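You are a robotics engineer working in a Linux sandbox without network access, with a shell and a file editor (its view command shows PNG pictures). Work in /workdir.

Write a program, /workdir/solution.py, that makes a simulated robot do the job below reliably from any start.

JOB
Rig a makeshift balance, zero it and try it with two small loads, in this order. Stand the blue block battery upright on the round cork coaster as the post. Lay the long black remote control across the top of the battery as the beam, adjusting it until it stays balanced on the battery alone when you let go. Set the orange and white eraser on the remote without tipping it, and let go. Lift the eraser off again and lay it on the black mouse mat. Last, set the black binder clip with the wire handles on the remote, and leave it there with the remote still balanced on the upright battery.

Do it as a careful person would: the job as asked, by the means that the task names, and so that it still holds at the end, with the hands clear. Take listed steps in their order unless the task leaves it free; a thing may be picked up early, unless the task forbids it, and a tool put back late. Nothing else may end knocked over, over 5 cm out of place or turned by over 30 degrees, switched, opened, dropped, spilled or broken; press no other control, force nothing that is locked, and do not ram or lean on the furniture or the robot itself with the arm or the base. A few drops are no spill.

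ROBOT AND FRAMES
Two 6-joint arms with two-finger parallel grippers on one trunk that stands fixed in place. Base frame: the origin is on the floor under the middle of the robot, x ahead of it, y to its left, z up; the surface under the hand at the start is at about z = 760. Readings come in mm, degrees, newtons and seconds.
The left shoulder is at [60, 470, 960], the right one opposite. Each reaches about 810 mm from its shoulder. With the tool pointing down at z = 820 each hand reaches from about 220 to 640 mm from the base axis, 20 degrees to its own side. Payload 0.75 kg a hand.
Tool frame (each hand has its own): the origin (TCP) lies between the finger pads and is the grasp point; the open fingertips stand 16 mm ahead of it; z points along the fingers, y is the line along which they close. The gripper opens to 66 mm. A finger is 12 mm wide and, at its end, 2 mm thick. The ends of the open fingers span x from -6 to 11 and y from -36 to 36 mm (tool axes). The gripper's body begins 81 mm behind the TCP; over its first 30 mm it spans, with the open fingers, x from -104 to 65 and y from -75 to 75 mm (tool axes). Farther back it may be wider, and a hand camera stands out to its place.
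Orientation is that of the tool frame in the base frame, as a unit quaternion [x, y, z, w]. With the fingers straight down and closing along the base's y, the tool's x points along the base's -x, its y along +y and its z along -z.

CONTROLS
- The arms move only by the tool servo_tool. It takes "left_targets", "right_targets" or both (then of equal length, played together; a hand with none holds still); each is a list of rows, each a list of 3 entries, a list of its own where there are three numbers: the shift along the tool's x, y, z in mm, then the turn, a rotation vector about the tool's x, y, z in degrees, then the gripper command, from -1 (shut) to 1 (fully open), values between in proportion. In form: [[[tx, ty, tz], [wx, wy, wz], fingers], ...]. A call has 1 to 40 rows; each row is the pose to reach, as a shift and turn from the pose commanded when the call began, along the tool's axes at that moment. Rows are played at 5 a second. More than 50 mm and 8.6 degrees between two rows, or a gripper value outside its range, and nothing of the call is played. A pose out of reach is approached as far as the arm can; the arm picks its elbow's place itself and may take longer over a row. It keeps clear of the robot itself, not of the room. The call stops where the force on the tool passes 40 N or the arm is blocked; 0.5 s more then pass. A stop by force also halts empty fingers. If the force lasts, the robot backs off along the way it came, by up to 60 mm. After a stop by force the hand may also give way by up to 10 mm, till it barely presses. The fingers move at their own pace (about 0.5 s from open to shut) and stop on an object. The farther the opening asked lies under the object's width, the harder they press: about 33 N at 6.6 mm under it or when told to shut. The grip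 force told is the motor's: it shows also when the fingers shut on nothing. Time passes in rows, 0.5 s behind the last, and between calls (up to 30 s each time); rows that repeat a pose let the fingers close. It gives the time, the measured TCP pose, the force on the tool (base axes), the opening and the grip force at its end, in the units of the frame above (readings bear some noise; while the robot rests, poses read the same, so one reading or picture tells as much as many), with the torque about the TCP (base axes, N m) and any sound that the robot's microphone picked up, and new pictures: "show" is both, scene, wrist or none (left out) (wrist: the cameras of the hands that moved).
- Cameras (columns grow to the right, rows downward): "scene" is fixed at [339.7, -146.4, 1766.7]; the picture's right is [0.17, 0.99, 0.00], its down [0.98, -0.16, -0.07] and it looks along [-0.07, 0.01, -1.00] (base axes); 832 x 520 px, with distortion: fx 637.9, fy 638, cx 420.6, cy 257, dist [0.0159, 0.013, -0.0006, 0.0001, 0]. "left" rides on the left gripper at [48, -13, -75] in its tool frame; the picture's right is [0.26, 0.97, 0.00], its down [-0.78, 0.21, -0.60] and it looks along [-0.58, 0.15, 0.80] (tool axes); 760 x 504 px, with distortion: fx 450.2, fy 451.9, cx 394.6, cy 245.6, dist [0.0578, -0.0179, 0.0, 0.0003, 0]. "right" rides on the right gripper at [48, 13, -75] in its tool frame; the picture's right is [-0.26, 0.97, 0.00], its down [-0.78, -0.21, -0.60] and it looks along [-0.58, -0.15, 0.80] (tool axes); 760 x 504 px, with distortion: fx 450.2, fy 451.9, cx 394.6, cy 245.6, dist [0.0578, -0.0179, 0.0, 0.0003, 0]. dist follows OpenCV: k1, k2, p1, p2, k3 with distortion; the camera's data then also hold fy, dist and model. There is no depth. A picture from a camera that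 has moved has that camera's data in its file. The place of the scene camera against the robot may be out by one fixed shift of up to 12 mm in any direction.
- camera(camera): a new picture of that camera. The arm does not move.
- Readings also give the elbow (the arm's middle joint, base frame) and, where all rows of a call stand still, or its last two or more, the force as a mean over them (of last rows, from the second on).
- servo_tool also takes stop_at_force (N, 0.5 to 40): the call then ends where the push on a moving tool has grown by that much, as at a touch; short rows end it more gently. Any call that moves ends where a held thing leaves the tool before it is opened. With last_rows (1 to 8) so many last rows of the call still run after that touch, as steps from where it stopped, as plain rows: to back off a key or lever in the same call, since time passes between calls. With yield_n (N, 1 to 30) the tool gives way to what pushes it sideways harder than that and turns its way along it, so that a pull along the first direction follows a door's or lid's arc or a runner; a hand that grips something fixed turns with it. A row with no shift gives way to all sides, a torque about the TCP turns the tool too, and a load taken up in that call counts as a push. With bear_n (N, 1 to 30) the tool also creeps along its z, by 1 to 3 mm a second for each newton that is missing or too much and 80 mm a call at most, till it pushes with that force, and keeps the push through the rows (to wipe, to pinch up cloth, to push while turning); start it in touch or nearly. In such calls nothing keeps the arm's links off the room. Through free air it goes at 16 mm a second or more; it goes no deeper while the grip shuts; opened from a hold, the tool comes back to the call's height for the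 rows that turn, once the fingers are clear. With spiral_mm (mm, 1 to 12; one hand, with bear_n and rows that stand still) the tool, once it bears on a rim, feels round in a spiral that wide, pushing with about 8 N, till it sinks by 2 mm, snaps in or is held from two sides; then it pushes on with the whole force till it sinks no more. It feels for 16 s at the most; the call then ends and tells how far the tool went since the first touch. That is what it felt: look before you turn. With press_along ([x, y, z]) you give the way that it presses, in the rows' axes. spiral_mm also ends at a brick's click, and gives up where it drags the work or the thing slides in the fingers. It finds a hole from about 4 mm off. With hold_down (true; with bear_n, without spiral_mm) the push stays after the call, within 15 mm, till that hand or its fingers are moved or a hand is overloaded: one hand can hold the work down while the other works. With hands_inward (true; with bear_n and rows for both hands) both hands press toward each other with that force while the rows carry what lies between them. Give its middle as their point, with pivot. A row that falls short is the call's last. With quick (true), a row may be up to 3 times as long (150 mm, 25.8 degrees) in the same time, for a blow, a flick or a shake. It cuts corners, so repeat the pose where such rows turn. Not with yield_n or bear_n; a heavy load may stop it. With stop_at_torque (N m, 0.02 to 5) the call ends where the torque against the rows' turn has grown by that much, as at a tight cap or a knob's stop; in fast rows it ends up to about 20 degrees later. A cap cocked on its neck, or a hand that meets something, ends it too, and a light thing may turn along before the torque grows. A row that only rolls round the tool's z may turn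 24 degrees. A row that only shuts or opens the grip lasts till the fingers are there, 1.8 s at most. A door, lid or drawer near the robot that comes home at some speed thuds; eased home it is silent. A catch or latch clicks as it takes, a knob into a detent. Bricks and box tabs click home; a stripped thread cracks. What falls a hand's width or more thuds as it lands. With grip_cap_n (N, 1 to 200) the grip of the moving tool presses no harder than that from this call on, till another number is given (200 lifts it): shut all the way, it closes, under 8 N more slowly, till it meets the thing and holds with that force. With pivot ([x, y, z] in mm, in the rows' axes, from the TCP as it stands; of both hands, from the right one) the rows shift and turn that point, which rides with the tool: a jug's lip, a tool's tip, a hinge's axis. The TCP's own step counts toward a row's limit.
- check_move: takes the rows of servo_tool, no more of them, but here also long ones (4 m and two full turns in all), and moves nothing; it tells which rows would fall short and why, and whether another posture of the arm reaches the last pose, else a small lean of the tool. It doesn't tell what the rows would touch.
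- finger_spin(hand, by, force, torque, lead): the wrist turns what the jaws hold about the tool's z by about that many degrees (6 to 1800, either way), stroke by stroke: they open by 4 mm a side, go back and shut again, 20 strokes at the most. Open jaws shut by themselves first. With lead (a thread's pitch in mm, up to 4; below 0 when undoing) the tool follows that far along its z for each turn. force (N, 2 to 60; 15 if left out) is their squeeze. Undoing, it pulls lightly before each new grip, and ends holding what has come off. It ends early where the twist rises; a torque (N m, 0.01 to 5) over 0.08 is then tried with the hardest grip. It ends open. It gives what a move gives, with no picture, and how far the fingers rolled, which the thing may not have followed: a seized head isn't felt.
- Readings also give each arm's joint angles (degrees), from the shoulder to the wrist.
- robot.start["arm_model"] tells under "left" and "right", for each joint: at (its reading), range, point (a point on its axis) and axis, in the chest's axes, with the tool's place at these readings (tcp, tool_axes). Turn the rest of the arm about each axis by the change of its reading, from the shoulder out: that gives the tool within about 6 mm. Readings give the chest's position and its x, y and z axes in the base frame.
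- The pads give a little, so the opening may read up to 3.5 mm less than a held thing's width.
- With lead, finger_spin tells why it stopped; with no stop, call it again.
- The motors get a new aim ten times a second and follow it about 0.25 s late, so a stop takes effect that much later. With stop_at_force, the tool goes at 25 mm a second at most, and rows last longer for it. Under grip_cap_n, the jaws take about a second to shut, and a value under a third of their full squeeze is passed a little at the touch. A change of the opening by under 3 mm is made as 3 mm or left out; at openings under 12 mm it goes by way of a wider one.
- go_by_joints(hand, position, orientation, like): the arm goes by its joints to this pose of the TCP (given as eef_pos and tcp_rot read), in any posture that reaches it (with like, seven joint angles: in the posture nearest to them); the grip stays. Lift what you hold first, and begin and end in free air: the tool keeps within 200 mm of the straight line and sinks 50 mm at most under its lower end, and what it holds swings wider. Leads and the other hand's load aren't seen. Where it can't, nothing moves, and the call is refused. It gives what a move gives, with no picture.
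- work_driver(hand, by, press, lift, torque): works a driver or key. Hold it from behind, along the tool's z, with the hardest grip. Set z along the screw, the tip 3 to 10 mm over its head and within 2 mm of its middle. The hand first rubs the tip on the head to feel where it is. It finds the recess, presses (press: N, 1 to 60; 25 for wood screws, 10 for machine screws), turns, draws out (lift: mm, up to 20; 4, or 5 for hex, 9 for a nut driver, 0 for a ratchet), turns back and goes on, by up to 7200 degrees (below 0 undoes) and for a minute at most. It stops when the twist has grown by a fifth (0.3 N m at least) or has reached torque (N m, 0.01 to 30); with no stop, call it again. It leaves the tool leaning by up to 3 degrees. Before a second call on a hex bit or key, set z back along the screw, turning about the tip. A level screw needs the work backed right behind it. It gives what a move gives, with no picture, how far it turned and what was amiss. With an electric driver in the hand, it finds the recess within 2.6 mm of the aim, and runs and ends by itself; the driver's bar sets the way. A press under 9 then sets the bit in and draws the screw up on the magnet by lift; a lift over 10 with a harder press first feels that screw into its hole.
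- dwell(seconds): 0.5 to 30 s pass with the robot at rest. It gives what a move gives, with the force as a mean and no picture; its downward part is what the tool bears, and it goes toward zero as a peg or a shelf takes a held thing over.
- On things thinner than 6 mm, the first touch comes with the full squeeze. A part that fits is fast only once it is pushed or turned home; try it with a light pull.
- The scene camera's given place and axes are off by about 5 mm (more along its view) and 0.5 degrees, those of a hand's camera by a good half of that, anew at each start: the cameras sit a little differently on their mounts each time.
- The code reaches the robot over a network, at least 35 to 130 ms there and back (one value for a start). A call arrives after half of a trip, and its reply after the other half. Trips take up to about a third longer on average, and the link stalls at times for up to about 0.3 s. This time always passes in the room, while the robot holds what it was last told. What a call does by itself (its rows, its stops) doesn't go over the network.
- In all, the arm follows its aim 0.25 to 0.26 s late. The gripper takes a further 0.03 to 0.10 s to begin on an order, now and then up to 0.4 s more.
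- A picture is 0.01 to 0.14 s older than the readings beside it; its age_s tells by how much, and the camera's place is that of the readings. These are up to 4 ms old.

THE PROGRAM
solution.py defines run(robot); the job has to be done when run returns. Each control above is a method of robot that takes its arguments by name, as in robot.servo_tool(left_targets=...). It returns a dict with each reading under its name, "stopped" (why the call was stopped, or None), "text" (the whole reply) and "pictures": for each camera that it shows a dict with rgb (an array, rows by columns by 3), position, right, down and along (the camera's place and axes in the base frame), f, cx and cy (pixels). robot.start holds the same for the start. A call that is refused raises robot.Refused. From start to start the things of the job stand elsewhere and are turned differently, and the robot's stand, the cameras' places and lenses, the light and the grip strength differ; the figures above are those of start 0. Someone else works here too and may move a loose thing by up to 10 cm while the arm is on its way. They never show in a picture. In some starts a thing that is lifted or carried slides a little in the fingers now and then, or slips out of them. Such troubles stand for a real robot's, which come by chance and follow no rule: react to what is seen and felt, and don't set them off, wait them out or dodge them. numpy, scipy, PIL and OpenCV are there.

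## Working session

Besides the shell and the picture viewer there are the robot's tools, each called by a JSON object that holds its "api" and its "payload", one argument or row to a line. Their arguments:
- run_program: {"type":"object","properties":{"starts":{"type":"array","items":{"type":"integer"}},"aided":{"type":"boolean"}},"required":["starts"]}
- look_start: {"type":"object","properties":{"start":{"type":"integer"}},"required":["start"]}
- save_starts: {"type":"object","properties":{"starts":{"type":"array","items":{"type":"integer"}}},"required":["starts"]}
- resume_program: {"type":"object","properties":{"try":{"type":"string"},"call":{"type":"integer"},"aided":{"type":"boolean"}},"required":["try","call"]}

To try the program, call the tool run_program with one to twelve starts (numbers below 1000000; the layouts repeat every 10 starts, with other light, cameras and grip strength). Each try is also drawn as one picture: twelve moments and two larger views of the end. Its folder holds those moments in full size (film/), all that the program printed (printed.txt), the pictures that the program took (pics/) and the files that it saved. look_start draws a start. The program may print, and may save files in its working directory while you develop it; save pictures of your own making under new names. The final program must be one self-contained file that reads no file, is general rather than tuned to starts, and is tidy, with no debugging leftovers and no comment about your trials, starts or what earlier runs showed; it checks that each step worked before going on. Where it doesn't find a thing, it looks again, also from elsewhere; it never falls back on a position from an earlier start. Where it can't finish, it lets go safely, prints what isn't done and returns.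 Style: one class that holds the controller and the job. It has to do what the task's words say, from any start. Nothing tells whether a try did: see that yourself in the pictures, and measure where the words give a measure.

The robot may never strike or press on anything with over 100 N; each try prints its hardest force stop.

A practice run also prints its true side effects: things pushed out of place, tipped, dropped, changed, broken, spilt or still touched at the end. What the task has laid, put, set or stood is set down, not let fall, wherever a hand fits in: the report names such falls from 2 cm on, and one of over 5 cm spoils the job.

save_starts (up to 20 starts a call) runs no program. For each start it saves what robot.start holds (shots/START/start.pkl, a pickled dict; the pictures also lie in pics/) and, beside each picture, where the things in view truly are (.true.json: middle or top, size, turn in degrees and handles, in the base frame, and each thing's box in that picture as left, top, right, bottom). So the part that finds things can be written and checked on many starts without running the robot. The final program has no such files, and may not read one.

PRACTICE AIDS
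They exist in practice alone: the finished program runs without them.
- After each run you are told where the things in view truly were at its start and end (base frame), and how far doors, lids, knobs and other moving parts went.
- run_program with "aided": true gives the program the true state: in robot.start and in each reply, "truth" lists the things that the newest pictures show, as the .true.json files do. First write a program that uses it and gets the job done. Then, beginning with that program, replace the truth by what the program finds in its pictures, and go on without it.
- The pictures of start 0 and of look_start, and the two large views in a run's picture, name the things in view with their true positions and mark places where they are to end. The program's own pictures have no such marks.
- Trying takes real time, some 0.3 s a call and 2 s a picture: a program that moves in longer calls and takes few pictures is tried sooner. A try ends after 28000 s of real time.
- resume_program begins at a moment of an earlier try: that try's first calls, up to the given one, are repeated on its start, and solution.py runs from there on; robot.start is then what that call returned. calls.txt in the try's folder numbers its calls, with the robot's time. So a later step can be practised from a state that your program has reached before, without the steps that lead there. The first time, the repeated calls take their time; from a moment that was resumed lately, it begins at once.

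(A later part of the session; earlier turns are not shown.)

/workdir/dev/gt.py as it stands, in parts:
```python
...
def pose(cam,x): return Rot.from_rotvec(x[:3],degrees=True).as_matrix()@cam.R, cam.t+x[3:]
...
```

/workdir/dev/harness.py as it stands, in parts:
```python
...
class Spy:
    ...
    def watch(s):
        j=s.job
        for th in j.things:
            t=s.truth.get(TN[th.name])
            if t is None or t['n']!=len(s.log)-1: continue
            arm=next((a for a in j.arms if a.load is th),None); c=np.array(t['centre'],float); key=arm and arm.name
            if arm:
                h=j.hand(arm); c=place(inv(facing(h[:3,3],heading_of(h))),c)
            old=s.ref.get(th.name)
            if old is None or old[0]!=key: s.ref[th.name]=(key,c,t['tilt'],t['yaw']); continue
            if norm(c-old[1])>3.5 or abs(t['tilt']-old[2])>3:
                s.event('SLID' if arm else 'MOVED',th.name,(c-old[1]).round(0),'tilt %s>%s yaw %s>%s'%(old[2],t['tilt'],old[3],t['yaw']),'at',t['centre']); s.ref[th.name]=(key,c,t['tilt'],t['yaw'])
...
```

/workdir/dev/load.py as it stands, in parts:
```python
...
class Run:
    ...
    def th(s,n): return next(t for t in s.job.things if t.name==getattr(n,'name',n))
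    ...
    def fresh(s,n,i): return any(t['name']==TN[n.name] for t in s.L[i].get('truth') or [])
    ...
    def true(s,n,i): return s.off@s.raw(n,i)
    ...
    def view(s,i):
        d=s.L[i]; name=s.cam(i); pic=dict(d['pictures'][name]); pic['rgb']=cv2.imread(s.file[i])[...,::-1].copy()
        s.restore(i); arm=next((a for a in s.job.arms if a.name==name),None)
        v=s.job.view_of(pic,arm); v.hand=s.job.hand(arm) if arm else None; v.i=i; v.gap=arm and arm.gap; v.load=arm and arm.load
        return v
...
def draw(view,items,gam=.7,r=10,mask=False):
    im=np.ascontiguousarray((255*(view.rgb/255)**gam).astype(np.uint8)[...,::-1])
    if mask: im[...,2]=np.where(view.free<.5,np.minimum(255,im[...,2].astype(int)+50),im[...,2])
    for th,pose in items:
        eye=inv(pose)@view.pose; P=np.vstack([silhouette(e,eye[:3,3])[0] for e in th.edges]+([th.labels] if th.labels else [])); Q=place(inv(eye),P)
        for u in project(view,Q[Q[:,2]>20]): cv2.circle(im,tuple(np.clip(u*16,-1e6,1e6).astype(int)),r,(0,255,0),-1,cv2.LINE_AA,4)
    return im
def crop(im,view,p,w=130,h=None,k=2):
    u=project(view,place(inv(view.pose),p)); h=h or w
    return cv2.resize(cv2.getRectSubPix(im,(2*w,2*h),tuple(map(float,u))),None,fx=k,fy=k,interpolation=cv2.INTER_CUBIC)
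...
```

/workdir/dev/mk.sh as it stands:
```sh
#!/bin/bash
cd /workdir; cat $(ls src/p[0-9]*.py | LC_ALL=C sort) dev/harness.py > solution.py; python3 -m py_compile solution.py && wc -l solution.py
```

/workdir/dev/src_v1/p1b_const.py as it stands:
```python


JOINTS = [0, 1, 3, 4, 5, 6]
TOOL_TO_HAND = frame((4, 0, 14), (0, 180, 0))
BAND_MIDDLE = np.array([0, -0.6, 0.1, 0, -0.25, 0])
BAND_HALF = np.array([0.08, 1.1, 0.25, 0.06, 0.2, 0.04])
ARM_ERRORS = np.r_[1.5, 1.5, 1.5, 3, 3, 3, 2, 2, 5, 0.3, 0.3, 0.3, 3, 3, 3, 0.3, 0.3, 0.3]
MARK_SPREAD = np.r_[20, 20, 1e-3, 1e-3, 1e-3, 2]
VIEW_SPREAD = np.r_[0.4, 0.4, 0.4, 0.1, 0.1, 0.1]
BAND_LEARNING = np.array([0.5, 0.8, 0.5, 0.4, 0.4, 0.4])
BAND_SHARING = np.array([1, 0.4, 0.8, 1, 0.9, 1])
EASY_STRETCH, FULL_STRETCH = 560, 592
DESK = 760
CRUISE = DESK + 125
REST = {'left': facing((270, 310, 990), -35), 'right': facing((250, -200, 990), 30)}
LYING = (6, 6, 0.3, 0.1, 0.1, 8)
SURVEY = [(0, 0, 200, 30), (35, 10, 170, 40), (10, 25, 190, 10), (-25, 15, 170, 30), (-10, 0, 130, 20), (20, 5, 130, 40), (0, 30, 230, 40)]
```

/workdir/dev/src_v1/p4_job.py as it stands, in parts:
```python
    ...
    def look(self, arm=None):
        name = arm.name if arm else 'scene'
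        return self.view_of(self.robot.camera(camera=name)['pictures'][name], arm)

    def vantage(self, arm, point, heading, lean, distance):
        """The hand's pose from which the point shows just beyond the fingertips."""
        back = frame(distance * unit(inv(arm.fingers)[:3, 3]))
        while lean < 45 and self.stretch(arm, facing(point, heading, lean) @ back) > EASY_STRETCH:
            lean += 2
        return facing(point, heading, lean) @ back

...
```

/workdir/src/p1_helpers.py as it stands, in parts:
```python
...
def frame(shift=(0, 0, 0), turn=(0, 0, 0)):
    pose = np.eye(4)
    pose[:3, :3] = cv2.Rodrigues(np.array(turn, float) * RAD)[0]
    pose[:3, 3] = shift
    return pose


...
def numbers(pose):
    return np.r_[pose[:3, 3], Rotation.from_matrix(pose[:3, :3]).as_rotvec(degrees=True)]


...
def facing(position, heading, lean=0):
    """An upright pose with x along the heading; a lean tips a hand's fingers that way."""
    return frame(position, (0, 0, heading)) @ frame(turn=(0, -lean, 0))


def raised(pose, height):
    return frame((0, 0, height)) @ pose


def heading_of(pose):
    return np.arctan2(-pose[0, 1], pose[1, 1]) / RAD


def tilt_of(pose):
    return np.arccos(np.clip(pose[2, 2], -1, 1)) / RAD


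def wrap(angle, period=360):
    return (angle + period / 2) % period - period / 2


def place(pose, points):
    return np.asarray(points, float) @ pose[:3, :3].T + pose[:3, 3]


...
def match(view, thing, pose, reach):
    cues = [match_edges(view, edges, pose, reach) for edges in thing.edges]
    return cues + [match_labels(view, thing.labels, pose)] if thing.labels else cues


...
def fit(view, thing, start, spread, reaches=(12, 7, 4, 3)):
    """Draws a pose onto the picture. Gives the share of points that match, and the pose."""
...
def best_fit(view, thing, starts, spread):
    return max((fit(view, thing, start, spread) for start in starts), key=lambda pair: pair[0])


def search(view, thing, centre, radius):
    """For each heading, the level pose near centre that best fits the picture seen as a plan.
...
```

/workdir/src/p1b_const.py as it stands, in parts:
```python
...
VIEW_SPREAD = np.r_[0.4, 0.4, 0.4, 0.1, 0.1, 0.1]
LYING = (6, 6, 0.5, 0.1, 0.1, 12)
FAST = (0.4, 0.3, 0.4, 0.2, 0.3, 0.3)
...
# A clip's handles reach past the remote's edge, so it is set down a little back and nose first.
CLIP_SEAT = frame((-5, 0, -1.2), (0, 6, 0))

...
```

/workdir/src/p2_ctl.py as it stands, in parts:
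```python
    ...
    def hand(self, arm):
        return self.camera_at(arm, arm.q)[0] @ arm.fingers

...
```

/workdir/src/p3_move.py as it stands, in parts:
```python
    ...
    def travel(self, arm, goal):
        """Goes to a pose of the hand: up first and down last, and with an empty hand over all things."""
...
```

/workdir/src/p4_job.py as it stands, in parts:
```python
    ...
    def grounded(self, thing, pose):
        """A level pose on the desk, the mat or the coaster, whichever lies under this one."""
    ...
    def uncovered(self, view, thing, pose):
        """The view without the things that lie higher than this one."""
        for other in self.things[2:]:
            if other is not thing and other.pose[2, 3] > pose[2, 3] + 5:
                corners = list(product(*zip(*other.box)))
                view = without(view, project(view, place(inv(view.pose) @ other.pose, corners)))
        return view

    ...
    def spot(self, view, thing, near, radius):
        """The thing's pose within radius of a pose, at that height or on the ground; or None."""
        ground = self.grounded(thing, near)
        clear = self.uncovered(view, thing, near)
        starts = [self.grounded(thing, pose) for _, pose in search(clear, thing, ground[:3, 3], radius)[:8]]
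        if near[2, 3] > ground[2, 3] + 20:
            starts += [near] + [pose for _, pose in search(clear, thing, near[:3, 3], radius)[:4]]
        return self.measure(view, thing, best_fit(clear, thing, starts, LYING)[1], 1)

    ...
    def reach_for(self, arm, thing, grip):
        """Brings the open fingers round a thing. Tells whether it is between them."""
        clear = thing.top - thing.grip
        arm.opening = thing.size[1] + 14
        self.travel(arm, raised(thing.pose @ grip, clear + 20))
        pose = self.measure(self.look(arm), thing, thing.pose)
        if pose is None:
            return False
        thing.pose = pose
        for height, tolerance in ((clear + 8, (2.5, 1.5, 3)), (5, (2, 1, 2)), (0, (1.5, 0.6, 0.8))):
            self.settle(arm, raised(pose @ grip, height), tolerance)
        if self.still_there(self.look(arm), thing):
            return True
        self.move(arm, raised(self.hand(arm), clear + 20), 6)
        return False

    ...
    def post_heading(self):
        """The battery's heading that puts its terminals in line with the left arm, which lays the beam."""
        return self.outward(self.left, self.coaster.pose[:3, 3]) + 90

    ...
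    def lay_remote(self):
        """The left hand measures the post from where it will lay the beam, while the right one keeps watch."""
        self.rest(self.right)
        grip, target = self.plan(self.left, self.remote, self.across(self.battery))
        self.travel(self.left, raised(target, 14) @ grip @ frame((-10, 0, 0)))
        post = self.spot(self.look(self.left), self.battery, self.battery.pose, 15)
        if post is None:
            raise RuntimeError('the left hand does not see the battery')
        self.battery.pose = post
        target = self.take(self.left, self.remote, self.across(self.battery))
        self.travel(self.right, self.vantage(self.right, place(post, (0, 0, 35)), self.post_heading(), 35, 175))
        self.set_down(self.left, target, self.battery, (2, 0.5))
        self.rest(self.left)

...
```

View /tmp/a.png

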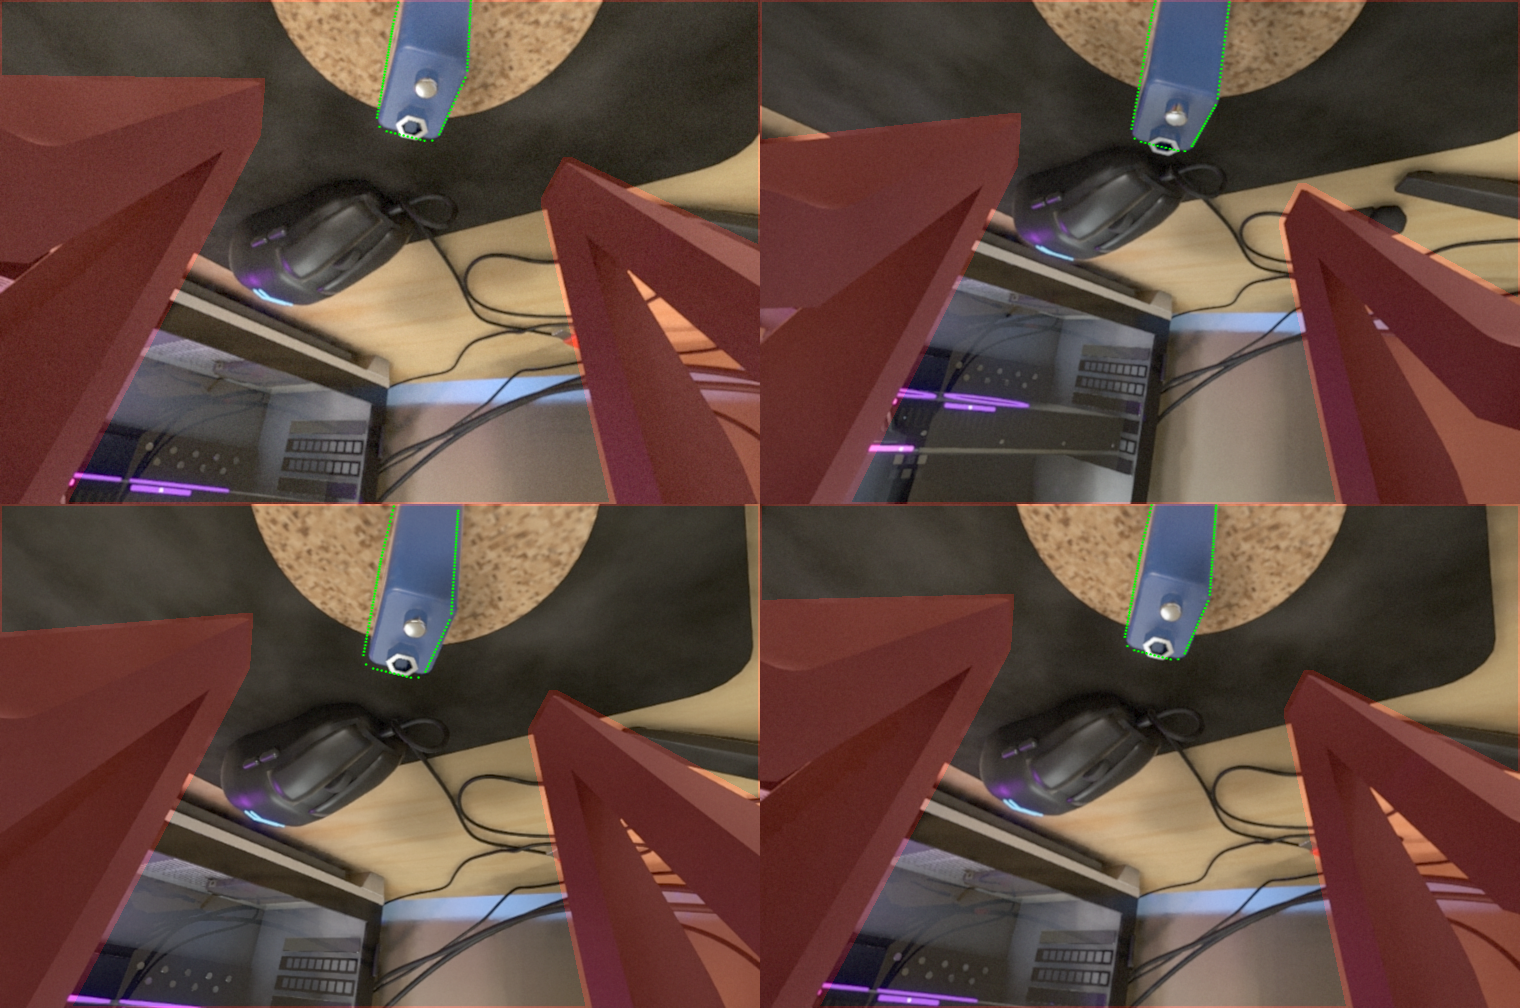

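```bash
cd /workdir; grep -h -E "binder clip|tilt [1-9]$" runs/014_start[57]/trace.txt | tail -22 | cut -c1-170; cat > dev/t1.py <<'E'
exec(open('/workdir/dev/load.py').read())
ims=[]
R=Run('014_start9'); j=R.job
for i in (151,154,159,197,202,162):
    v=R.view(i); e=j.eraser; t=R.true(e,i)
    if abs(wrap(heading_of(t)-heading_of(e.pose)))>90: t=t@frame(turn=(0,0,180))
    s,p=best_fit(v,e,[e.pose@frame((d,0,0)) for d in (0,-3,3)],LYING)
    print(i,round(s,2),numbers(inv(t)@p),[ (round(x[0],2),numbers(inv(t)@x[1])[[0,2]].round(1).tolist()) for x in (fit(v,e,t@frame((d,0,0)),LYING,(4,3)) for d in (-2,-1,0,1))])
    ims.append(crop(draw(v,[(e,p)],mask=True,r=8),v,place(p,(0,0,6)),125,160,2))
cv2.imwrite('/tmp/a.png',np.vstack([np.hstack(ims[:3]),np.hstack(ims[3:])]))
E
python3 dev/t1.py
```

```text
221   426 plan binder clip lean 27 heading 91>44 strain 156 2
225   437   measure right binder clip 0.89 at [ 387.1 -122.2  763.0] 91 tilt 0.1 | true-est [-0.5  1.4 -0.5] yaw -0 tilt 0
229   444   measure right binder clip 0.72 at [ 387.0 -122.3  763.7] 91 tilt 0.1 | true-est [-0.3  1.3 -1.2] yaw -0 tilt 0
232   450   load binder clip gap 31.70 loose 0.81 at [ 386.1 -122.4  778.5] 91 tilt 0.3 | true-est [-0.3  1.4 -0.0] yaw -1 tilt 0
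EVENT 234 462s SLID binder clip [-2.0 -4.0 -3.0] tilt 0>6 yaw 0.0>-47.0 at [495.0, -2.0, 860.0]
235   462   load binder clip gap 31.70 loose 0.81 at [489.0 -11.5 853.6] 43 tilt 6.0 | true-est [ 1.8  1.2 -1.9] yaw -0 tilt 6
259   487   load binder clip gap 31.70 loose 0.74 at [487.4  -8.2 833.9] 44 tilt 6.1 | true-est [ 2.1  2.0 -2.2] yaw -0 tilt 6
259   487   measure right remote control 0.69 at [489.2  -7.7 817.5] -45 tilt 0.1 | true-est [-2.4  1.0 -0.0] yaw -1 tilt 2
268   508   measure right binder clip 0.69 at [487.5  -7.9 834.7] 44 tilt 6.0 | true-est [ 1.1  1.1 -2.1] yaw -1 tilt 4
 65   142   load battery gap 25.80 loose 0.86 at [483.6 -12.6 784.2] 41 tilt 0.4 | true-est [ 1.0  0.5 -0.2] yaw -1 tilt 1
 80   156   load battery gap 25.80 loose 0.80 at [482.5 -10.9 769.5] 42 tilt 0.3 | true-est [ 1.3  0.6  0.5] yaw -0 tilt 1
157   312   load eraser gap 21.70 loose 0.95 at [382.1  -2.8 773.2] 89 tilt 1.2 | true-est [ 1.2 -0.1 -0.1] yaw 1 tilt 1
237   444   measure right binder clip 0.86 at [ 383.0 -125.7  763.1] 90 tilt 0.1 | true-est [ 0.1  1.0 -0.6] yaw -0 tilt 0
237   444 plan binder clip lean 24 heading 90>42 strain 46 45
241   454   measure right binder clip 0.88 at [ 382.5 -126.4  763.6] 90 tilt 0.1 | true-est [ 0.7  0.5 -1.1] yaw -0 tilt 0
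245   460   measure right binder clip 0.73 at [ 382.5 -126.7  764.1] 90 tilt 0.1 | true-est [ 1.1  0.5 -1.6] yaw -0 tilt 0
248   466   load binder clip gap 31.50 loose 0.82 at [ 383.0 -126.1  780.1] 90 tilt 0.6 | true-est [ 1.5 -0.0 -0.6] yaw -0 tilt 0
EVENT 250 478s SLID binder clip [-2.0  2.0 -2.0] tilt 0>6 yaw 0.0>-48.0 at [494.0, -3.0, 855.0]
251   478   load binder clip gap 31.50 loose 0.70 at [485.9 -16.4 848.5] 42 tilt 6.2 | true-est [ 1.4  1.3 -1.9] yaw -0 tilt 6
271   497   load binder clip gap 31.20 loose 0.63 at [485.7 -14.1 833.8] 42 tilt 5.8 | true-est [ 1.4  0.9 -2.2] yaw -0 tilt 5
271   497   measure right remote control 0.72 at [486.2 -13.2 817.8] 132 tilt 0.2 | true-est [ 1.3 -1.0 -0.3] yaw -1 tilt 1
280   518   measure right binder clip 0.71 at [487.1 -13.4 833.5] 43 tilt 5.8 | true-est [-0.2  1.3 -1.1] yaw -2 tilt 4
151 0.22 [ 15.54 -14.78   0.01   0.00   0.00   1.29] [(np.float64(0.75), [-0.0, 0.4]), (np.float64(0.73), [-0.0, 0.4]), (np.float64(0.73), [-0.0, 0.4]), (np.float64(0.8), [1.6, -0.5])]
154 0.76 [-2.66 -1.21  1.71 -0.00 -0.08 -0.43] [(np.float64(0.33), [-1.0, 0.0]), (np.float64(0.33), [-0.9, -0.0]), (np.float64(0.31), [-0.9, -0.0]), (np.float64(0.26), [1.7, -0.3])]
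159 0.51 [-1.38 -1.08  1.31  0.00 -0.09 -0.14] [(np.float64(0.59), [-0.8, 0.2]), (np.float64(0.35), [-0.9, 0.3]), (np.float64(0.28), [-0.9, 0.2]), (np.float64(0.23), [1.2, -0.6])]
197 0.73 [-3.72 -0.80  2.06  0.05  0.55 -0.75] [(np.float64(0.56), [-2.4, 0.5]), (np.float64(0.56), [-2.4, 0.5]), (np.float64(0.57), [-2.4, 0.5]), (np.float64(0.45), [0.9, 0.7])]
202 0.7 [-1.56 -1.49  0.33  0.04  0.56 -0.57] [(np.float64(0.39), [-1.2, -0.2]), (np.float64(0.41), [-1.1, -0.3]), (np.float64(0.34), [0.2, -1.2]), (np.float64(0.29), [0.8, 0.3])]
162 0.86 [-0.58 -2.08  0.77  0.06  0.29 -0.80] [(np.float64(0.22), [-2.4, 0.2]), (np.float64(0.4), [-0.4, 0.5]), (np.float64(0.4), [-0.4, 0.5]), (np.float64(0.27), [1.1, -0.5])]
```

View /tmp/a.png

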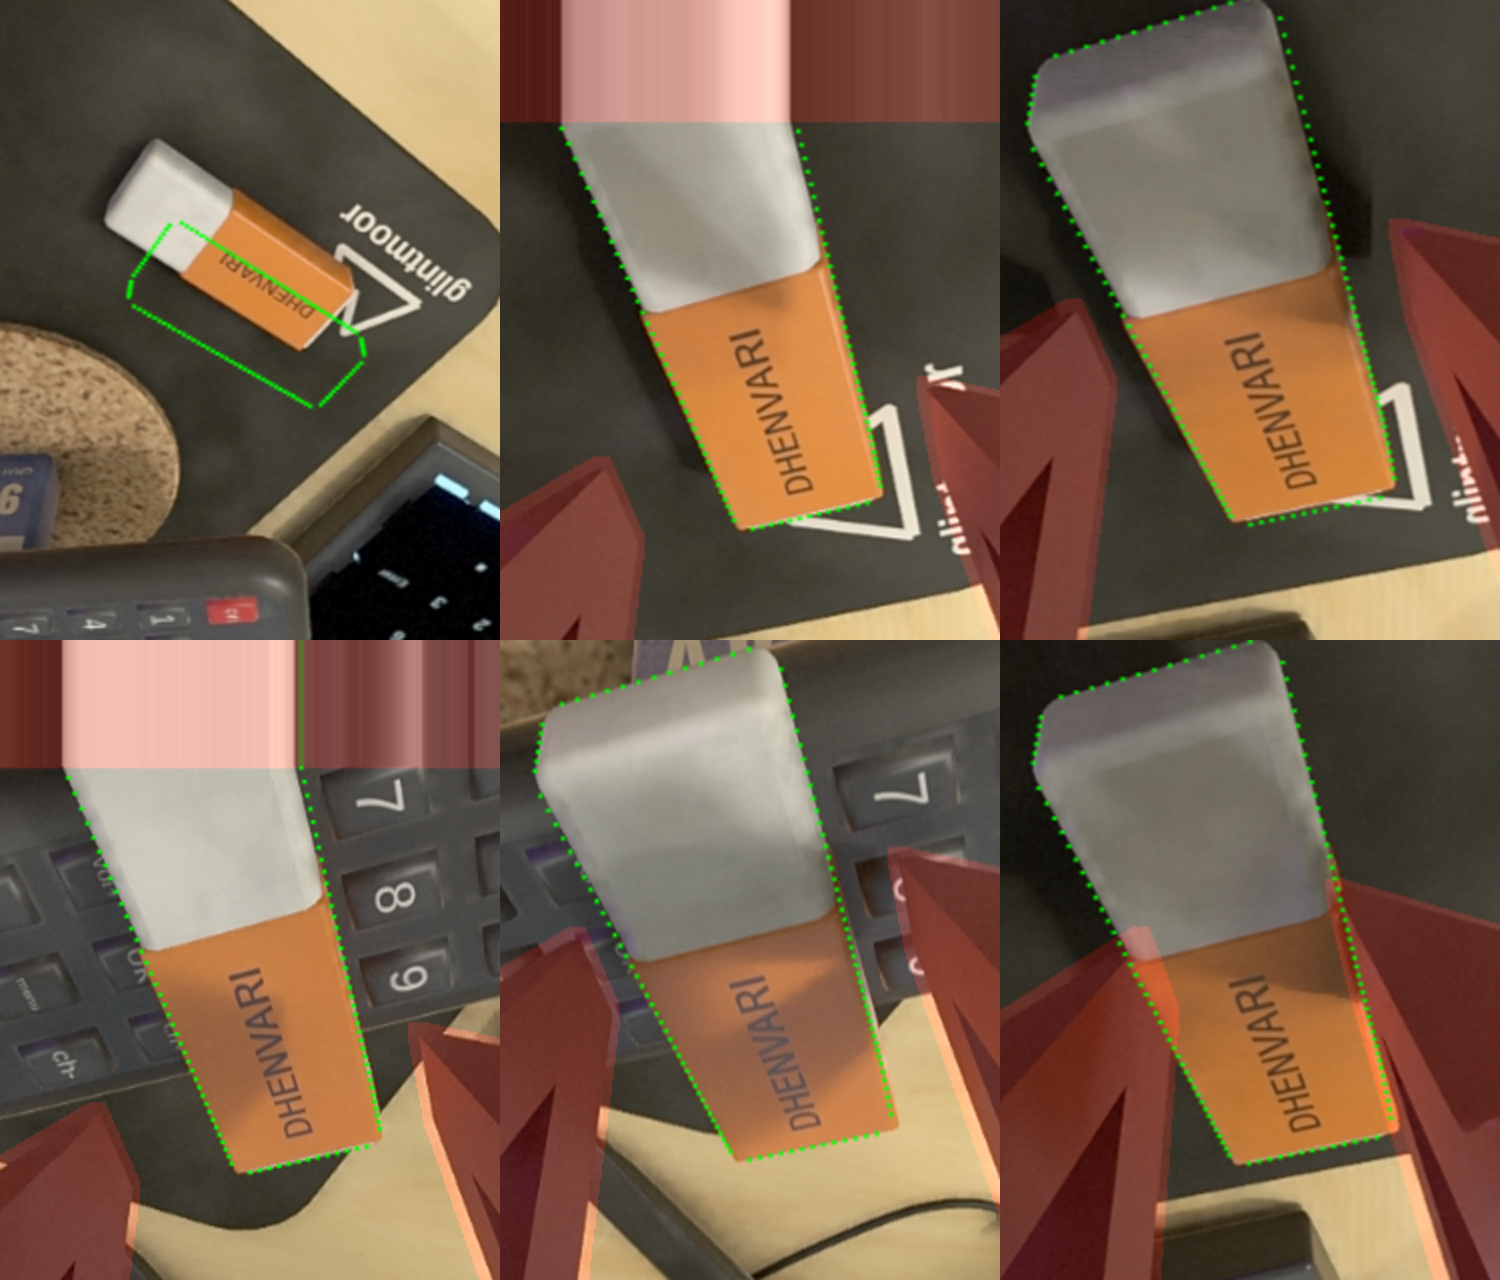

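```bash
cd /workdir; cat > dev/t_z.py <<'E'
exec(open('/workdir/dev/load.py').read())
import collections
res=collections.defaultdict(list)
SP=[(6,6,.5,.1,.1,12),(6,6,.2,.05,.05,12),(6,6,.08,.03,.03,12)]
for r in ('014_start5','014_start7','014_start9'):
    R=Run(r); j=R.job
    for l in R.trace.splitlines():
        m=re.match(r' *(\d+) +\d+ +measure (\w+) ([a-z ]+?) (\d\.\d+) at \[(.*?)\] (\S+)',l)
        if not m: continue
        i=int(m.group(1)); th=R.th(m.group(3)); v=R.view(i); p=np.array(m.group(5).split(),float)
        if not R.fresh(th,i): continue
        t=R.true(th,i); z=min((760,763,769,817.5,834.9),key=lambda z:abs(z-t[2,3]-(1 if th is j.clip else 0)))
        if th is j.clip and z>800: continue
        st=facing((*t[:2,3],z),float(m.group(6)))@frame((.7,-.7,0)); c=j.uncovered(v,th,st); d=norm(v.pose[:3,3]-t[:3,3]); way=facing((0,0,0),heading_of(v.hand))[:3,:3]
        row=[]
        for sp in SP:
            s,q=best_fit(c,th,[st@frame((k,0,0)) for k in (0,-3,3)],sp); row.append([s,*((q-t)[:3,3]@way)[:2],q[2,3]-z])
        res[th.name,m.group(2),'far' if d>175 else 'hover' if d>118 else 'grip'].append(row)
for k,v in sorted(res.items()):
    v=np.array(v); print(k,len(v))
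    for n in range(3): print('    share min %.2f mean %.2f'%(v[:,n,0].min(),v[:,n,0].mean()),'err mean',v[:,n,1:].mean(0),'sd',v[:,n,1:].std(0))
E
python3 dev/t_z.py
```

```text
('battery', 'left', 'hover') 3
    share min 0.68 mean 0.77 err mean [ 1.43  0.81 -1.14] sd [ 0.23  0.27  0.32]
    share min 0.65 mean 0.68 err mean [ 0.25  0.53 -0.15] sd [ 0.30  0.28  0.03]
    share min 0.59 mean 0.65 err mean [ 0.07  0.32 -0.03] sd [ 0.30  0.38  0.00]
('battery', 'right', 'far') 12
    share min 0.65 mean 0.92 err mean [-0.75 -1.01 -0.14] sd [ 0.61  0.65  0.52]
    share min 0.61 mean 0.91 err mean [-1.03 -0.94  0.01] sd [ 0.59  0.59  0.14]
    share min 0.61 mean 0.91 err mean [-1.06 -0.93  0.00] sd [ 0.62  0.57  0.03]
('battery', 'right', 'hover') 6
    share min 0.74 mean 0.89 err mean [-1.42 -0.56 -0.68] sd [ 0.58  0.26  0.23]
    share min 0.73 mean 0.85 err mean [-1.71 -0.54 -0.34] sd [ 0.54  0.22  0.19]
    share min 0.74 mean 0.84 err mean [-1.89 -0.51 -0.09] sd [ 0.63  0.20  0.06]
('binder clip', 'right', 'far') 3
    share min 0.82 mean 0.86 err mean [ 0.96 -0.10 -0.04] sd [ 0.23  0.56  0.09]
    share min 0.82 mean 0.86 err mean [ 0.94 -0.10 -0.01] sd [ 0.19  0.57  0.03]
    share min 0.82 mean 0.86 err mean [ 0.93 -0.10 -0.00] sd [ 0.18  0.57  0.01]
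('binder clip', 'right', 'grip') 3
    share min 0.72 mean 0.74 err mean [-0.17 -1.16  0.70] sd [ 0.63  0.46  0.25]
    share min 0.72 mean 0.74 err mean [-0.04 -1.18  0.60] sd [ 0.55  0.45  0.21]
    share min 0.67 mean 0.72 err mean [ 0.47 -1.20  0.23] sd [ 0.30  0.46  0.05]
('binder clip', 'right', 'hover') 3
    share min 0.87 mean 0.88 err mean [ 0.01 -1.10  0.25] sd [ 0.54  0.40  0.25]
    share min 0.87 mean 0.87 err mean [ 0.04 -1.11  0.20] sd [ 0.49  0.39  0.20]
    share min 0.86 mean 0.87 err mean [ 0.14 -1.13  0.08] sd [ 0.38  0.38  0.08]
('coaster', 'right', 'far') 3
    share min 0.83 mean 0.85 err mean [ 0.13 -0.27 -0.30] sd [ 0.63  0.42  0.11]
    share min 0.84 mean 0.85 err mean [-0.00 -0.25 -0.16] sd [ 0.69  0.41  0.04]
    share min 0.84 mean 0.85 err mean [-0.08 -0.23 -0.05] sd [ 0.69  0.42  0.02]
('coaster', 'right', 'hover') 6
    share min 0.85 mean 0.94 err mean [-1.41 -0.74 -0.11] sd [ 0.28  0.42  0.18]
    share min 0.85 mean 0.94 err mean [-1.44 -0.71 -0.09] sd [ 0.28  0.43  0.17]
    share min 0.85 mean 0.94 err mean [-1.50 -0.69 -0.05] sd [ 0.31  0.41  0.09]
('eraser', 'right', 'far') 15
    share min 0.91 mean 0.97 err mean [-0.51 -0.50 -0.07] sd [ 0.50  0.35  0.47]
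    share min 0.73 mean 0.94 err mean [-0.53 -0.50 -0.02] sd [ 0.61  0.33  0.12]
    share min 0.73 mean 0.94 err mean [-0.54 -0.50 -0.00] sd [ 0.65  0.33  0.02]
('eraser', 'right', 'grip') 6
    share min 0.66 mean 0.70 err mean [-0.95 -1.21 -0.33] sd [ 0.34  0.58  0.70]
    share min 0.64 mean 0.69 err mean [-1.03 -1.20 -0.22] sd [ 0.34  0.55  0.54]
    share min 0.59 mean 0.65 err mean [-0.08 -1.16 -0.03] sd [ 2.27  0.50  0.09]
('eraser', 'right', 'hover') 6
    share min 0.63 mean 0.73 err mean [-2.56 -0.93  1.16] sd [ 1.77  0.51  0.39]
    share min 0.55 mean 0.64 err mean [-1.99 -1.03  0.18] sd [ 1.34  0.40  0.06]
    share min 0.55 mean 0.63 err mean [-1.84 -1.05  0.03] sd [ 1.29  0.40  0.01]
('remote control', 'left', 'far') 3
    share min 0.95 mean 0.96 err mean [ 0.52 -0.89  0.07] sd [ 0.26  0.34  0.38]
    share min 0.93 mean 0.95 err mean [ 0.53 -0.85  0.03] sd [ 0.35  0.37  0.17]
    share min 0.95 mean 0.96 err mean [ 0.56 -0.85  0.00] sd [ 0.42  0.37  0.04]
('remote control', 'left', 'grip') 3
    share min 0.76 mean 0.82 err mean [ 1.83 -0.23  0.97] sd [ 0.47  0.17  0.11]
    share min 0.75 mean 0.83 err mean [ 1.91 -0.22  0.90] sd [ 0.44  0.18  0.12]
    share min 0.59 mean 0.68 err mean [ 3.05 -0.17  0.35] sd [ 0.75  0.17  0.03]
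('remote control', 'left', 'hover') 3
    share min 0.86 mean 0.90 err mean [ 1.98 -0.48  0.07] sd [ 0.04  0.10  0.28]
    share min 0.86 mean 0.90 err mean [ 1.98 -0.48  0.06] sd [ 0.11  0.11  0.21]
    share min 0.86 mean 0.90 err mean [ 2.06 -0.45  0.03] sd [ 0.29  0.13  0.08]
('remote control', 'right', 'far') 12
    share min 0.63 mean 0.67 err mean [ 0.83 -1.24 -0.72] sd [ 0.31  0.39  0.20]
    share min 0.63 mean 0.66 err mean [ 0.51 -1.16 -0.21] sd [ 0.23  0.38  0.06]
    share min 0.64 mean 0.66 err mean [ 0.40 -1.13 -0.04] sd [ 0.23  0.38  0.01]
('remote control', 'right', 'grip') 2
    share min 0.66 mean 0.69 err mean [-1.00 -2.51  0.19] sd [ 0.06  0.10  0.09]
    share min 0.64 mean 0.66 err mean [-0.94 -2.52  0.12] sd [ 0.07  0.13  0.06]
    share min 0.61 mean 0.66 err mean [-0.87 -2.49  0.03] sd [ 0.12  0.07  0.01]
('remote control', 'right', 'hover') 10
    share min 0.59 mean 0.68 err mean [-0.78 -1.47  0.28] sd [ 0.34  0.45  0.20]
    share min 0.59 mean 0.69 err mean [-0.73 -1.55  0.20] sd [ 0.31  0.43  0.14]
    share min 0.58 mean 0.67 err mean [-0.65 -1.64  0.07] sd [ 0.31  0.44  0.05]
```

```bash
cd /workdir; python3 - <<'E'
def sub(p,a,b):
    s=open(p).read(); assert a in s,(p,a); open(p,'w').write(s.replace(a,b))
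sub('src/p1b_const.py',"LYING = (6, 6, 0.5, 0.1, 0.1, 12)","LYING = (6, 6, 0.2, 0.05, 0.05, 12)")
sub('src/p1b_const.py',"frame((-5, 0, -1.2), (0, 6, 0))","frame((-5, 0, -0.3), (0, 4.5, 0))")
sub('src/p1_helpers.py','''def raised(pose, height):
    return frame((0, 0, height)) @ pose
''','''def raised(pose, height, back=0):
    return frame(place(facing((0, 0, 0), heading_of(pose)), (-back, 0, height))) @ pose
''')
sub('src/p4_job.py',"raised(thing.pose @ grip, clear + 20))\n        pose","raised(thing.pose @ grip, clear + 20, back=18))\n        pose")
sub('src/p4_job.py','''        self.travel(self.left, raised(target, 14) @ grip @ frame((-10, 0, 0)))
        post = self.spot(self.look(self.left), self.battery, self.battery.pose, 15)
''','''        middle = place(self.battery.pose, self.battery.size * (0, 0, 0.5))
        self.travel(self.left, self.vantage(self.left, middle, heading_of(target @ grip), round(tilt_of(grip)), 60))
        post = self.spot(self.look(self.left), self.battery, self.battery.pose, 15)
''')
sub('src/p4_job.py',"self.vantage(self.right, place(post, (0, 0, 35)), self.post_heading(), 35, 175)","self.vantage(self.right, middle, self.post_heading(), 35, 180)")
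sub('src/p4_job.py','''        starts = [self.grounded(thing, pose) for _, pose in search(clear, thing, ground[:3, 3], radius)[:8]]
        if near[2, 3] > ground[2, 3] + 20:
            starts += [near] + [pose for _, pose in search(clear, thing, near[:3, 3], radius)[:4]]
''','''        starts = [self.grounded(thing, pose) for _, pose in search(clear, thing, ground[:3, 3], radius)[:8]]
        if near[2, 3] > ground[2, 3] + 20:
            starts += [near] + [pose for _, pose in search(clear, thing, near[:3, 3], radius)[:4]]
''')
sub('dev/harness.py',"c=np.array(t['centre'],float); key=arm and arm.name","c=place(j.off,t['centre']); key=arm and arm.name; tl=t['tilt']")
sub('dev/harness.py',"h=j.hand(arm); c=place(inv(facing(h[:3,3],heading_of(h))),c)","h=j.hand(arm); c=place(inv(h),c); tl=round(tl-tilt_of(h@arm.hold))")
sub('dev/harness.py',"s.ref[th.name]=(key,c,t['tilt'],t['yaw'])","s.ref[th.name]=(key,c,tl,t['yaw'])")
sub('dev/harness.py',"abs(t['tilt']-old[2])>3","abs(tl-old[2])>3")
sub('dev/harness.py',"norm(c-old[1])>3.5","norm(c-old[1])>4")
E
dev/mk.sh
cat > dev/ev.sh <<'E'
#!/bin/bash
# events of a batch
for d in /workdir/runs/$1_*; do echo "== $(basename $d) $(grep -c PROGRESS $d/trace.txt) passes"; grep -E "EVENT|None|Error" $d/trace.txt | cut -c1-170 | head -${2:-12}; done
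E
chmod +x dev/ev.sh
```

```text
1091 solution.py
```

{"api": "run_program", "payload": {
  "starts": [100,101,102,103,104,105,106,107,108,109],
  "aided": true
}}

```text
start 100: the program ran to its end; ended at 595 s after 312 calls; force stops 0; side effects: none; picture: runs/015_start100/film.png
truly, at the start (base frame, mm): block battery middle [410.0, -180.0, 787.0], turned -90.0 degrees; coaster middle [430.0, -60.0, 766.0], turned -90.0 degrees; remote control middle [290.0, 168.0, 769.0], turned 175.0 degrees; eraser middle [330.0, -50.0, 769.0], turned -90.0 degrees; mouse mat middle [421.0, -143.0, 761.0], turned -91.0 degrees; binder clip middle [330.0, -160.0, 771.0], turned 0.0 degrees; number pad enter key middle [370.0, 47.0, 786.0], slid to -0.0 (shut 0.0, open 4.0); number pad dot key middle [360.0, 66.0, 785.0], slid to -0.0 (shut 0.0, open 4.0); number pad three key middle [379.0, 66.0, 786.0], slid to -0.0 (shut 0.0, open 4.0); number pad plus key middle [408.0, 47.0, 788.0], slid to -0.0 (shut 0.0, open 4.0); number pad six key middle [398.0, 66.0, 787.0], slid to -0.0 (shut 0.0, open 4.0); number pad two key middle [379.0, 85.0, 786.0], slid to -0.0 (shut 0.0, open 4.0); number pad zero key middle [360.0, 95.0, 785.0], slid to -0.0 (shut 0.0, open 4.0); number pad nine key middle [417.0, 67.0, 788.0], slid to -0.0 (shut 0.0, open 4.0); number pad five key middle [398.0, 85.0, 787.0], slid to -0.0 (shut 0.0, open 4.0); number pad minus key middle [436.0, 48.0, 790.0], slid to -0.0 (shut 0.0, open 4.0)
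truly, at the end (base frame, mm): block battery middle [434.0, -59.0, 793.0], turned -54.0 degrees; coaster middle [431.0, -60.0, 766.0], turned -90.0 degrees; remote control middle [432.0, -56.0, 826.0], turned -144.0 degrees; eraser middle [421.0, -186.0, 769.0], turned -143.0 degrees; mouse mat middle [422.0, -142.0, 761.0], turned -91.0 degrees; binder clip middle [440.0, -49.0, 841.0], turned -54.0 degrees; space key middle [358.0, 335.0, 785.0], slid to -0.0 (shut 0.0, open 4.0); second alt key middle [358.0, 264.0, 785.0], slid to -0.0 (shut 0.0, open 4.0); n key middle [377.0, 319.0, 786.0], slid to -0.0 (shut 0.0, open 4.0); m key middle [377.0, 300.0, 786.0], slid to -0.0 (shut 0.0, open 4.0); b key middle [377.0, 338.0, 786.0], slid to -0.0 (shut 0.0, open 4.0); comma key middle [377.0, 281.0, 786.0], slid to -0.0 (shut 0.0, open 4.0); fn key middle [358.0, 240.0, 785.0], slid to -0.0 (shut 0.0, open 4.0); dot key middle [377.0, 262.0, 786.0], slid to -0.0 (shut 0.0, open 4.0); j key middle [396.0, 309.0, 787.0], slid to -0.0 (shut 0.0, open 4.0); h key middle [396.0, 328.0, 787.0], slid to -0.0 (shut 0.0, open 4.0)
truly, parts that move: number pad enter key slides from 0 (shut) to 4 (open) mm: -0 at the start, -0 to -0 on the way, -0 at the end; number pad dot key slides from 0 (shut) to 4 (open) mm: -0 at the start, -0 to -0 on the way, -0 at the end; number pad three key slides from 0 (shut) to 4 (open) mm: -0 at the start, -0 to -0 on the way, -0 at the end; number pad plus key slides from 0 (shut) to 4 (open) mm: -0 at the start, -0 to -0 on the way, -0 at the end; number pad six key slides from 0 (shut) to 4 (open) mm: -0 at the start, -0 to -0 on the way, -0 at the end; number pad two key slides from 0 (shut) to 4 (open) mm: -0 at the start, -0 to -0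 on the way, -0 at the end; number pad zero key slides from 0 (shut) to 4 (open) mm: -0 at the start, -0 to -0 on the way, -0 at the end; number pad nine key slides from 0 (shut) to 4 (open) mm: -0 at the start, -0 to -0 on the way, -0 at the end
The job is done.
calls 313 pictures 70 real 861 s events 0

start 101: the program ran to its end; ended at 1866 s after 809 calls; force stops 0; side effects: none; picture: runs/015_start101/film.png
truly, at the start (base frame, mm): block battery middle [410.0, -130.0, 787.0], turned -90.0 degrees; coaster middle [430.0, -10.0, 766.0], turned -90.0 degrees; remote control middle [274.0, 205.0, 769.0], turned 5.0 degrees; eraser middle [330.0, 0.0, 769.0], turned -90.0 degrees; mouse mat middle [421.0, -93.0, 761.0], turned -91.0 degrees; binder clip middle [330.0, -110.0, 771.0], turned 0.0 degrees; number pad enter key middle [370.0, 97.0, 786.0], slid to -0.0 (shut 0.0, open 4.0); number pad dot key middle [360.0, 116.0, 785.0], slid to -0.0 (shut 0.0, open 4.0); number pad three key middle [379.0, 116.0, 786.0], slid to -0.0 (shut 0.0, open 4.0); number pad two key middle [379.0, 135.0, 786.0], slid to -0.0 (shut 0.0, open 4.0); number pad six key middle [398.0, 116.0, 787.0], slid to -0.0 (shut 0.0, open 4.0); number pad zero key middle [360.0, 145.0, 785.0], slid to -0.0 (shut 0.0, open 4.0); number pad plus key middle [408.0, 97.0, 788.0], slid to -0.0 (shut 0.0, open 4.0); number pad five key middle [398.0, 135.0, 787.0], slid to -0.0 (shut 0.0, open 4.0); number pad one key middle [379.0, 154.0, 786.0], slid to -0.0 (shut 0.0, open 4.0); number pad nine key middle [417.0, 117.0, 788.0], slid to -0.0 (shut 0.0, open 4.0)
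truly, at the end (base frame, mm): block battery middle [449.0, -38.0, 793.0], turned -77.0 degrees; coaster middle [430.0, -10.0, 766.0], turned -90.0 degrees; remote control middle [439.0, 28.0, 781.0], turned 60.0 degrees; eraser middle [326.0, 4.0, 769.0], turned -91.0 degrees; mouse mat middle [421.0, -92.0, 761.0], turned -91.0 degrees; binder clip middle [330.0, -110.0, 771.0], turned 0.0 degrees; second alt key middle [358.0, 314.0, 785.0], slid to -0.0 (shut 0.0, open 4.0); fn key middle [358.0, 290.0, 785.0], slid to -0.0 (shut 0.0, open 4.0); menu key middle [359.0, 266.0, 785.0], slid to -0.0 (shut 0.0, open 4.0); dot key middle [377.0, 312.0, 786.0], slid to -0.0 (shut 0.0, open 4.0); slash key middle [377.0, 292.0, 786.0], slid to -0.0 (shut 0.0, open 4.0); comma key middle [377.0, 331.0, 786.0], slid to -0.0 (shut 0.0, open 4.0); second ctrl key middle [359.0, 242.0, 785.0], slid to -0.0 (shut 0.0, open 4.0); second shift key middle [378.0, 257.0, 786.0], slid to -0.0 (shut 0.0, open 4.0); space key middle [358.0, 385.0, 785.0], slid to -0.0 (shut 0.0, open 4.0); semicolon key middle [396.0, 302.0, 787.0], slid to -0.0 (shut 0.0, open 4.0)
truly, parts that move: number pad enter key slides from 0 (shut) to 4 (open) mm: -0 at the start, -0 to -0 on the way, -0 at the end; number pad dot key slides from 0 (shut) to 4 (open) mm: -0 at the start, -0 to -0 on the way, -0 at the end; number pad three key slides from 0 (shut) to 4 (open) mm: -0 at the start, -0 to -0 on the way, -0 at the end; number pad two key slides from 0 (shut) to 4 (open) mm: -0 at the start, -0 to -0 on the way, -0 at the end; number pad six key slides from 0 (shut) to 4 (open) mm: -0 at the start, -0 to -0 on the way, -0 at the end; number pad zero key slides from 0 (shut) to 4 (open) mm: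 -0 at the start, -0 to -0 on the way, -0 at the end; number pad plus key slides from 0 (shut) to 4 (open) mm: -0 at the start, -0 to -0 on the way, -0 at the end; number pad five key slides from 0 (shut) to 4 (open) mm: -0 at the start, -0 to -0 on the way, -0 at the end
Setback: the left hand does not see the battery
Setback: the remote control has moved
Setback: the remote control was not found
Setback: the remote control was not found
Setback: the remote control was not found
Setback: the remote control was not found
Setback: the remote control was not found
Setback: the remote control was not found
Setback: the remote control was not found
Setback: the remote control was not found
Setback: the remote control was not found
Setback: the remote control was not found
Setback: the remote control was not found
Setback: the remote control was not found
Setback: the remote control was not found
Setback: the remote control was not found
Setback: the remote control was not found
Setback: the remote control was not found
Setback: the remote control was not found
Not done: set the eraser on the remote; lay the eraser on the mouse mat; set the binder clip on the remote.
calls 810 pictures 314 real 2487 s events 13

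start 102: the program ran to its end; ended at 944 s after 325 calls; force stops 0; side effects: none; picture: runs/015_start102/film.png
truly, at the start (base frame, mm): block battery middle [460.0, -180.0, 787.0], turned -90.0 degrees; coaster middle [480.0, -60.0, 766.0], turned -90.0 degrees; remote control middle [323.0, 170.0, 769.0], turned -175.0 degrees; eraser middle [380.0, -50.0, 769.0], turned -90.0 degrees; mouse mat middle [472.0, -143.0, 761.0], turned -91.0 degrees; binder clip middle [380.0, -160.0, 771.0], turned 0.0 degrees; number pad dot key middle [410.0, 66.0, 785.0], slid to -0.0 (shut 0.0, open 4.0); number pad enter key middle [420.0, 47.0, 786.0], slid to -0.0 (shut 0.0, open 4.0); number pad zero key middle [410.0, 95.0, 785.0], slid to -0.0 (shut 0.0, open 4.0); number pad three key middle [429.0, 66.0, 786.0], slid to -0.0 (shut 0.0, open 4.0); number pad two key middle [429.0, 85.0, 786.0], slid to -0.0 (shut 0.0, open 4.0); number pad one key middle [429.0, 104.0, 786.0], slid to -0.0 (shut 0.0, open 4.0); right key middle [409.0, 128.0, 785.0], slid to -0.0 (shut 0.0, open 4.0); number pad six key middle [448.0, 67.0, 787.0], slid to -0.0 (shut 0.0, open 4.0); number pad five key middle [448.0, 86.0, 787.0], slid to -0.0 (shut 0.0, open 4.0); number pad plus key middle [458.0, 48.0, 788.0], slid to -0.0 (shut 0.0, open 4.0)
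truly, at the end (base frame, mm): block battery middle [482.0, -59.0, 793.0], turned -52.0 degrees; coaster middle [480.0, -60.0, 766.0], turned -90.0 degrees; remote control middle [323.0, 170.0, 769.0], turned -175.0 degrees; eraser middle [380.0, -50.0, 769.0], turned -90.0 degrees; mouse mat middle [471.0, -143.0, 761.0], turned -91.0 degrees; binder clip middle [380.0, -160.0, 771.0], turned 0.0 degrees; space key middle [407.0, 335.0, 785.0], slid to -0.0 (shut 0.0, open 4.0); second alt key middle [408.0, 264.0, 785.0], slid to -0.0 (shut 0.0, open 4.0); fn key middle [408.0, 240.0, 785.0], slid to -0.0 (shut 0.0, open 4.0); comma key middle [427.0, 281.0, 786.0], slid to -0.0 (shut 0.0, open 4.0); dot key middle [427.0, 262.0, 786.0], slid to -0.0 (shut 0.0, open 4.0); menu key middle [409.0, 216.0, 785.0], slid to -0.0 (shut 0.0, open 4.0); slash key middle [427.0, 243.0, 786.0], slid to -0.0 (shut 0.0, open 4.0); l key middle [446.0, 271.0, 787.0], slid to -0.0 (shut 0.0, open 4.0); second ctrl key middle [409.0, 192.0, 785.0], slid to -0.0 (shut 0.0, open 4.0); semicolon key middle [446.0, 252.0, 787.0], slid to -0.0 (shut 0.0, open 4.0)
truly, parts that move: number pad dot key slides from 0 (shut) to 4 (open) mm: -0 at the start, -0 to -0 on the way, -0 at the end; number pad enter key slides from 0 (shut) to 4 (open) mm: -0 at the start, -0 to -0 on the way, -0 at the end; number pad zero key slides from 0 (shut) to 4 (open) mm: -0 at the start, -0 to -0 on the way, -0 at the end; number pad three key slides from 0 (shut) to 4 (open) mm: -0 at the start, -0 to -0 on the way, -0 at the end; number pad two key slides from 0 (shut) to 4 (open) mm: -0 at the start, -0 to -0 on the way, -0 at the end; number pad one key slides from 0 (shut) to 4 (open) mm: -0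 at the start, -0 to -0 on the way, -0 at the end; right key slides from 0 (shut) to 4 (open) mm: -0 at the start, -0 to -0 on the way, -0 at the end; number pad six key slides from 0 (shut) to 4 (open) mm: -0 at the start, -0 to -0 on the way, -0 at the end
Setback: the left hand does not see the battery
Setback: the left hand does not see the battery
Setback: the left hand does not see the battery
Setback: the left hand does not see the battery
Setback: the left hand does not see the battery
Setback: the left hand does not see the battery
Setback: the left hand does not see the battery
Setback: the left hand does not see the battery
Setback: the left hand does not see the battery
Setback: the left hand does not see the battery
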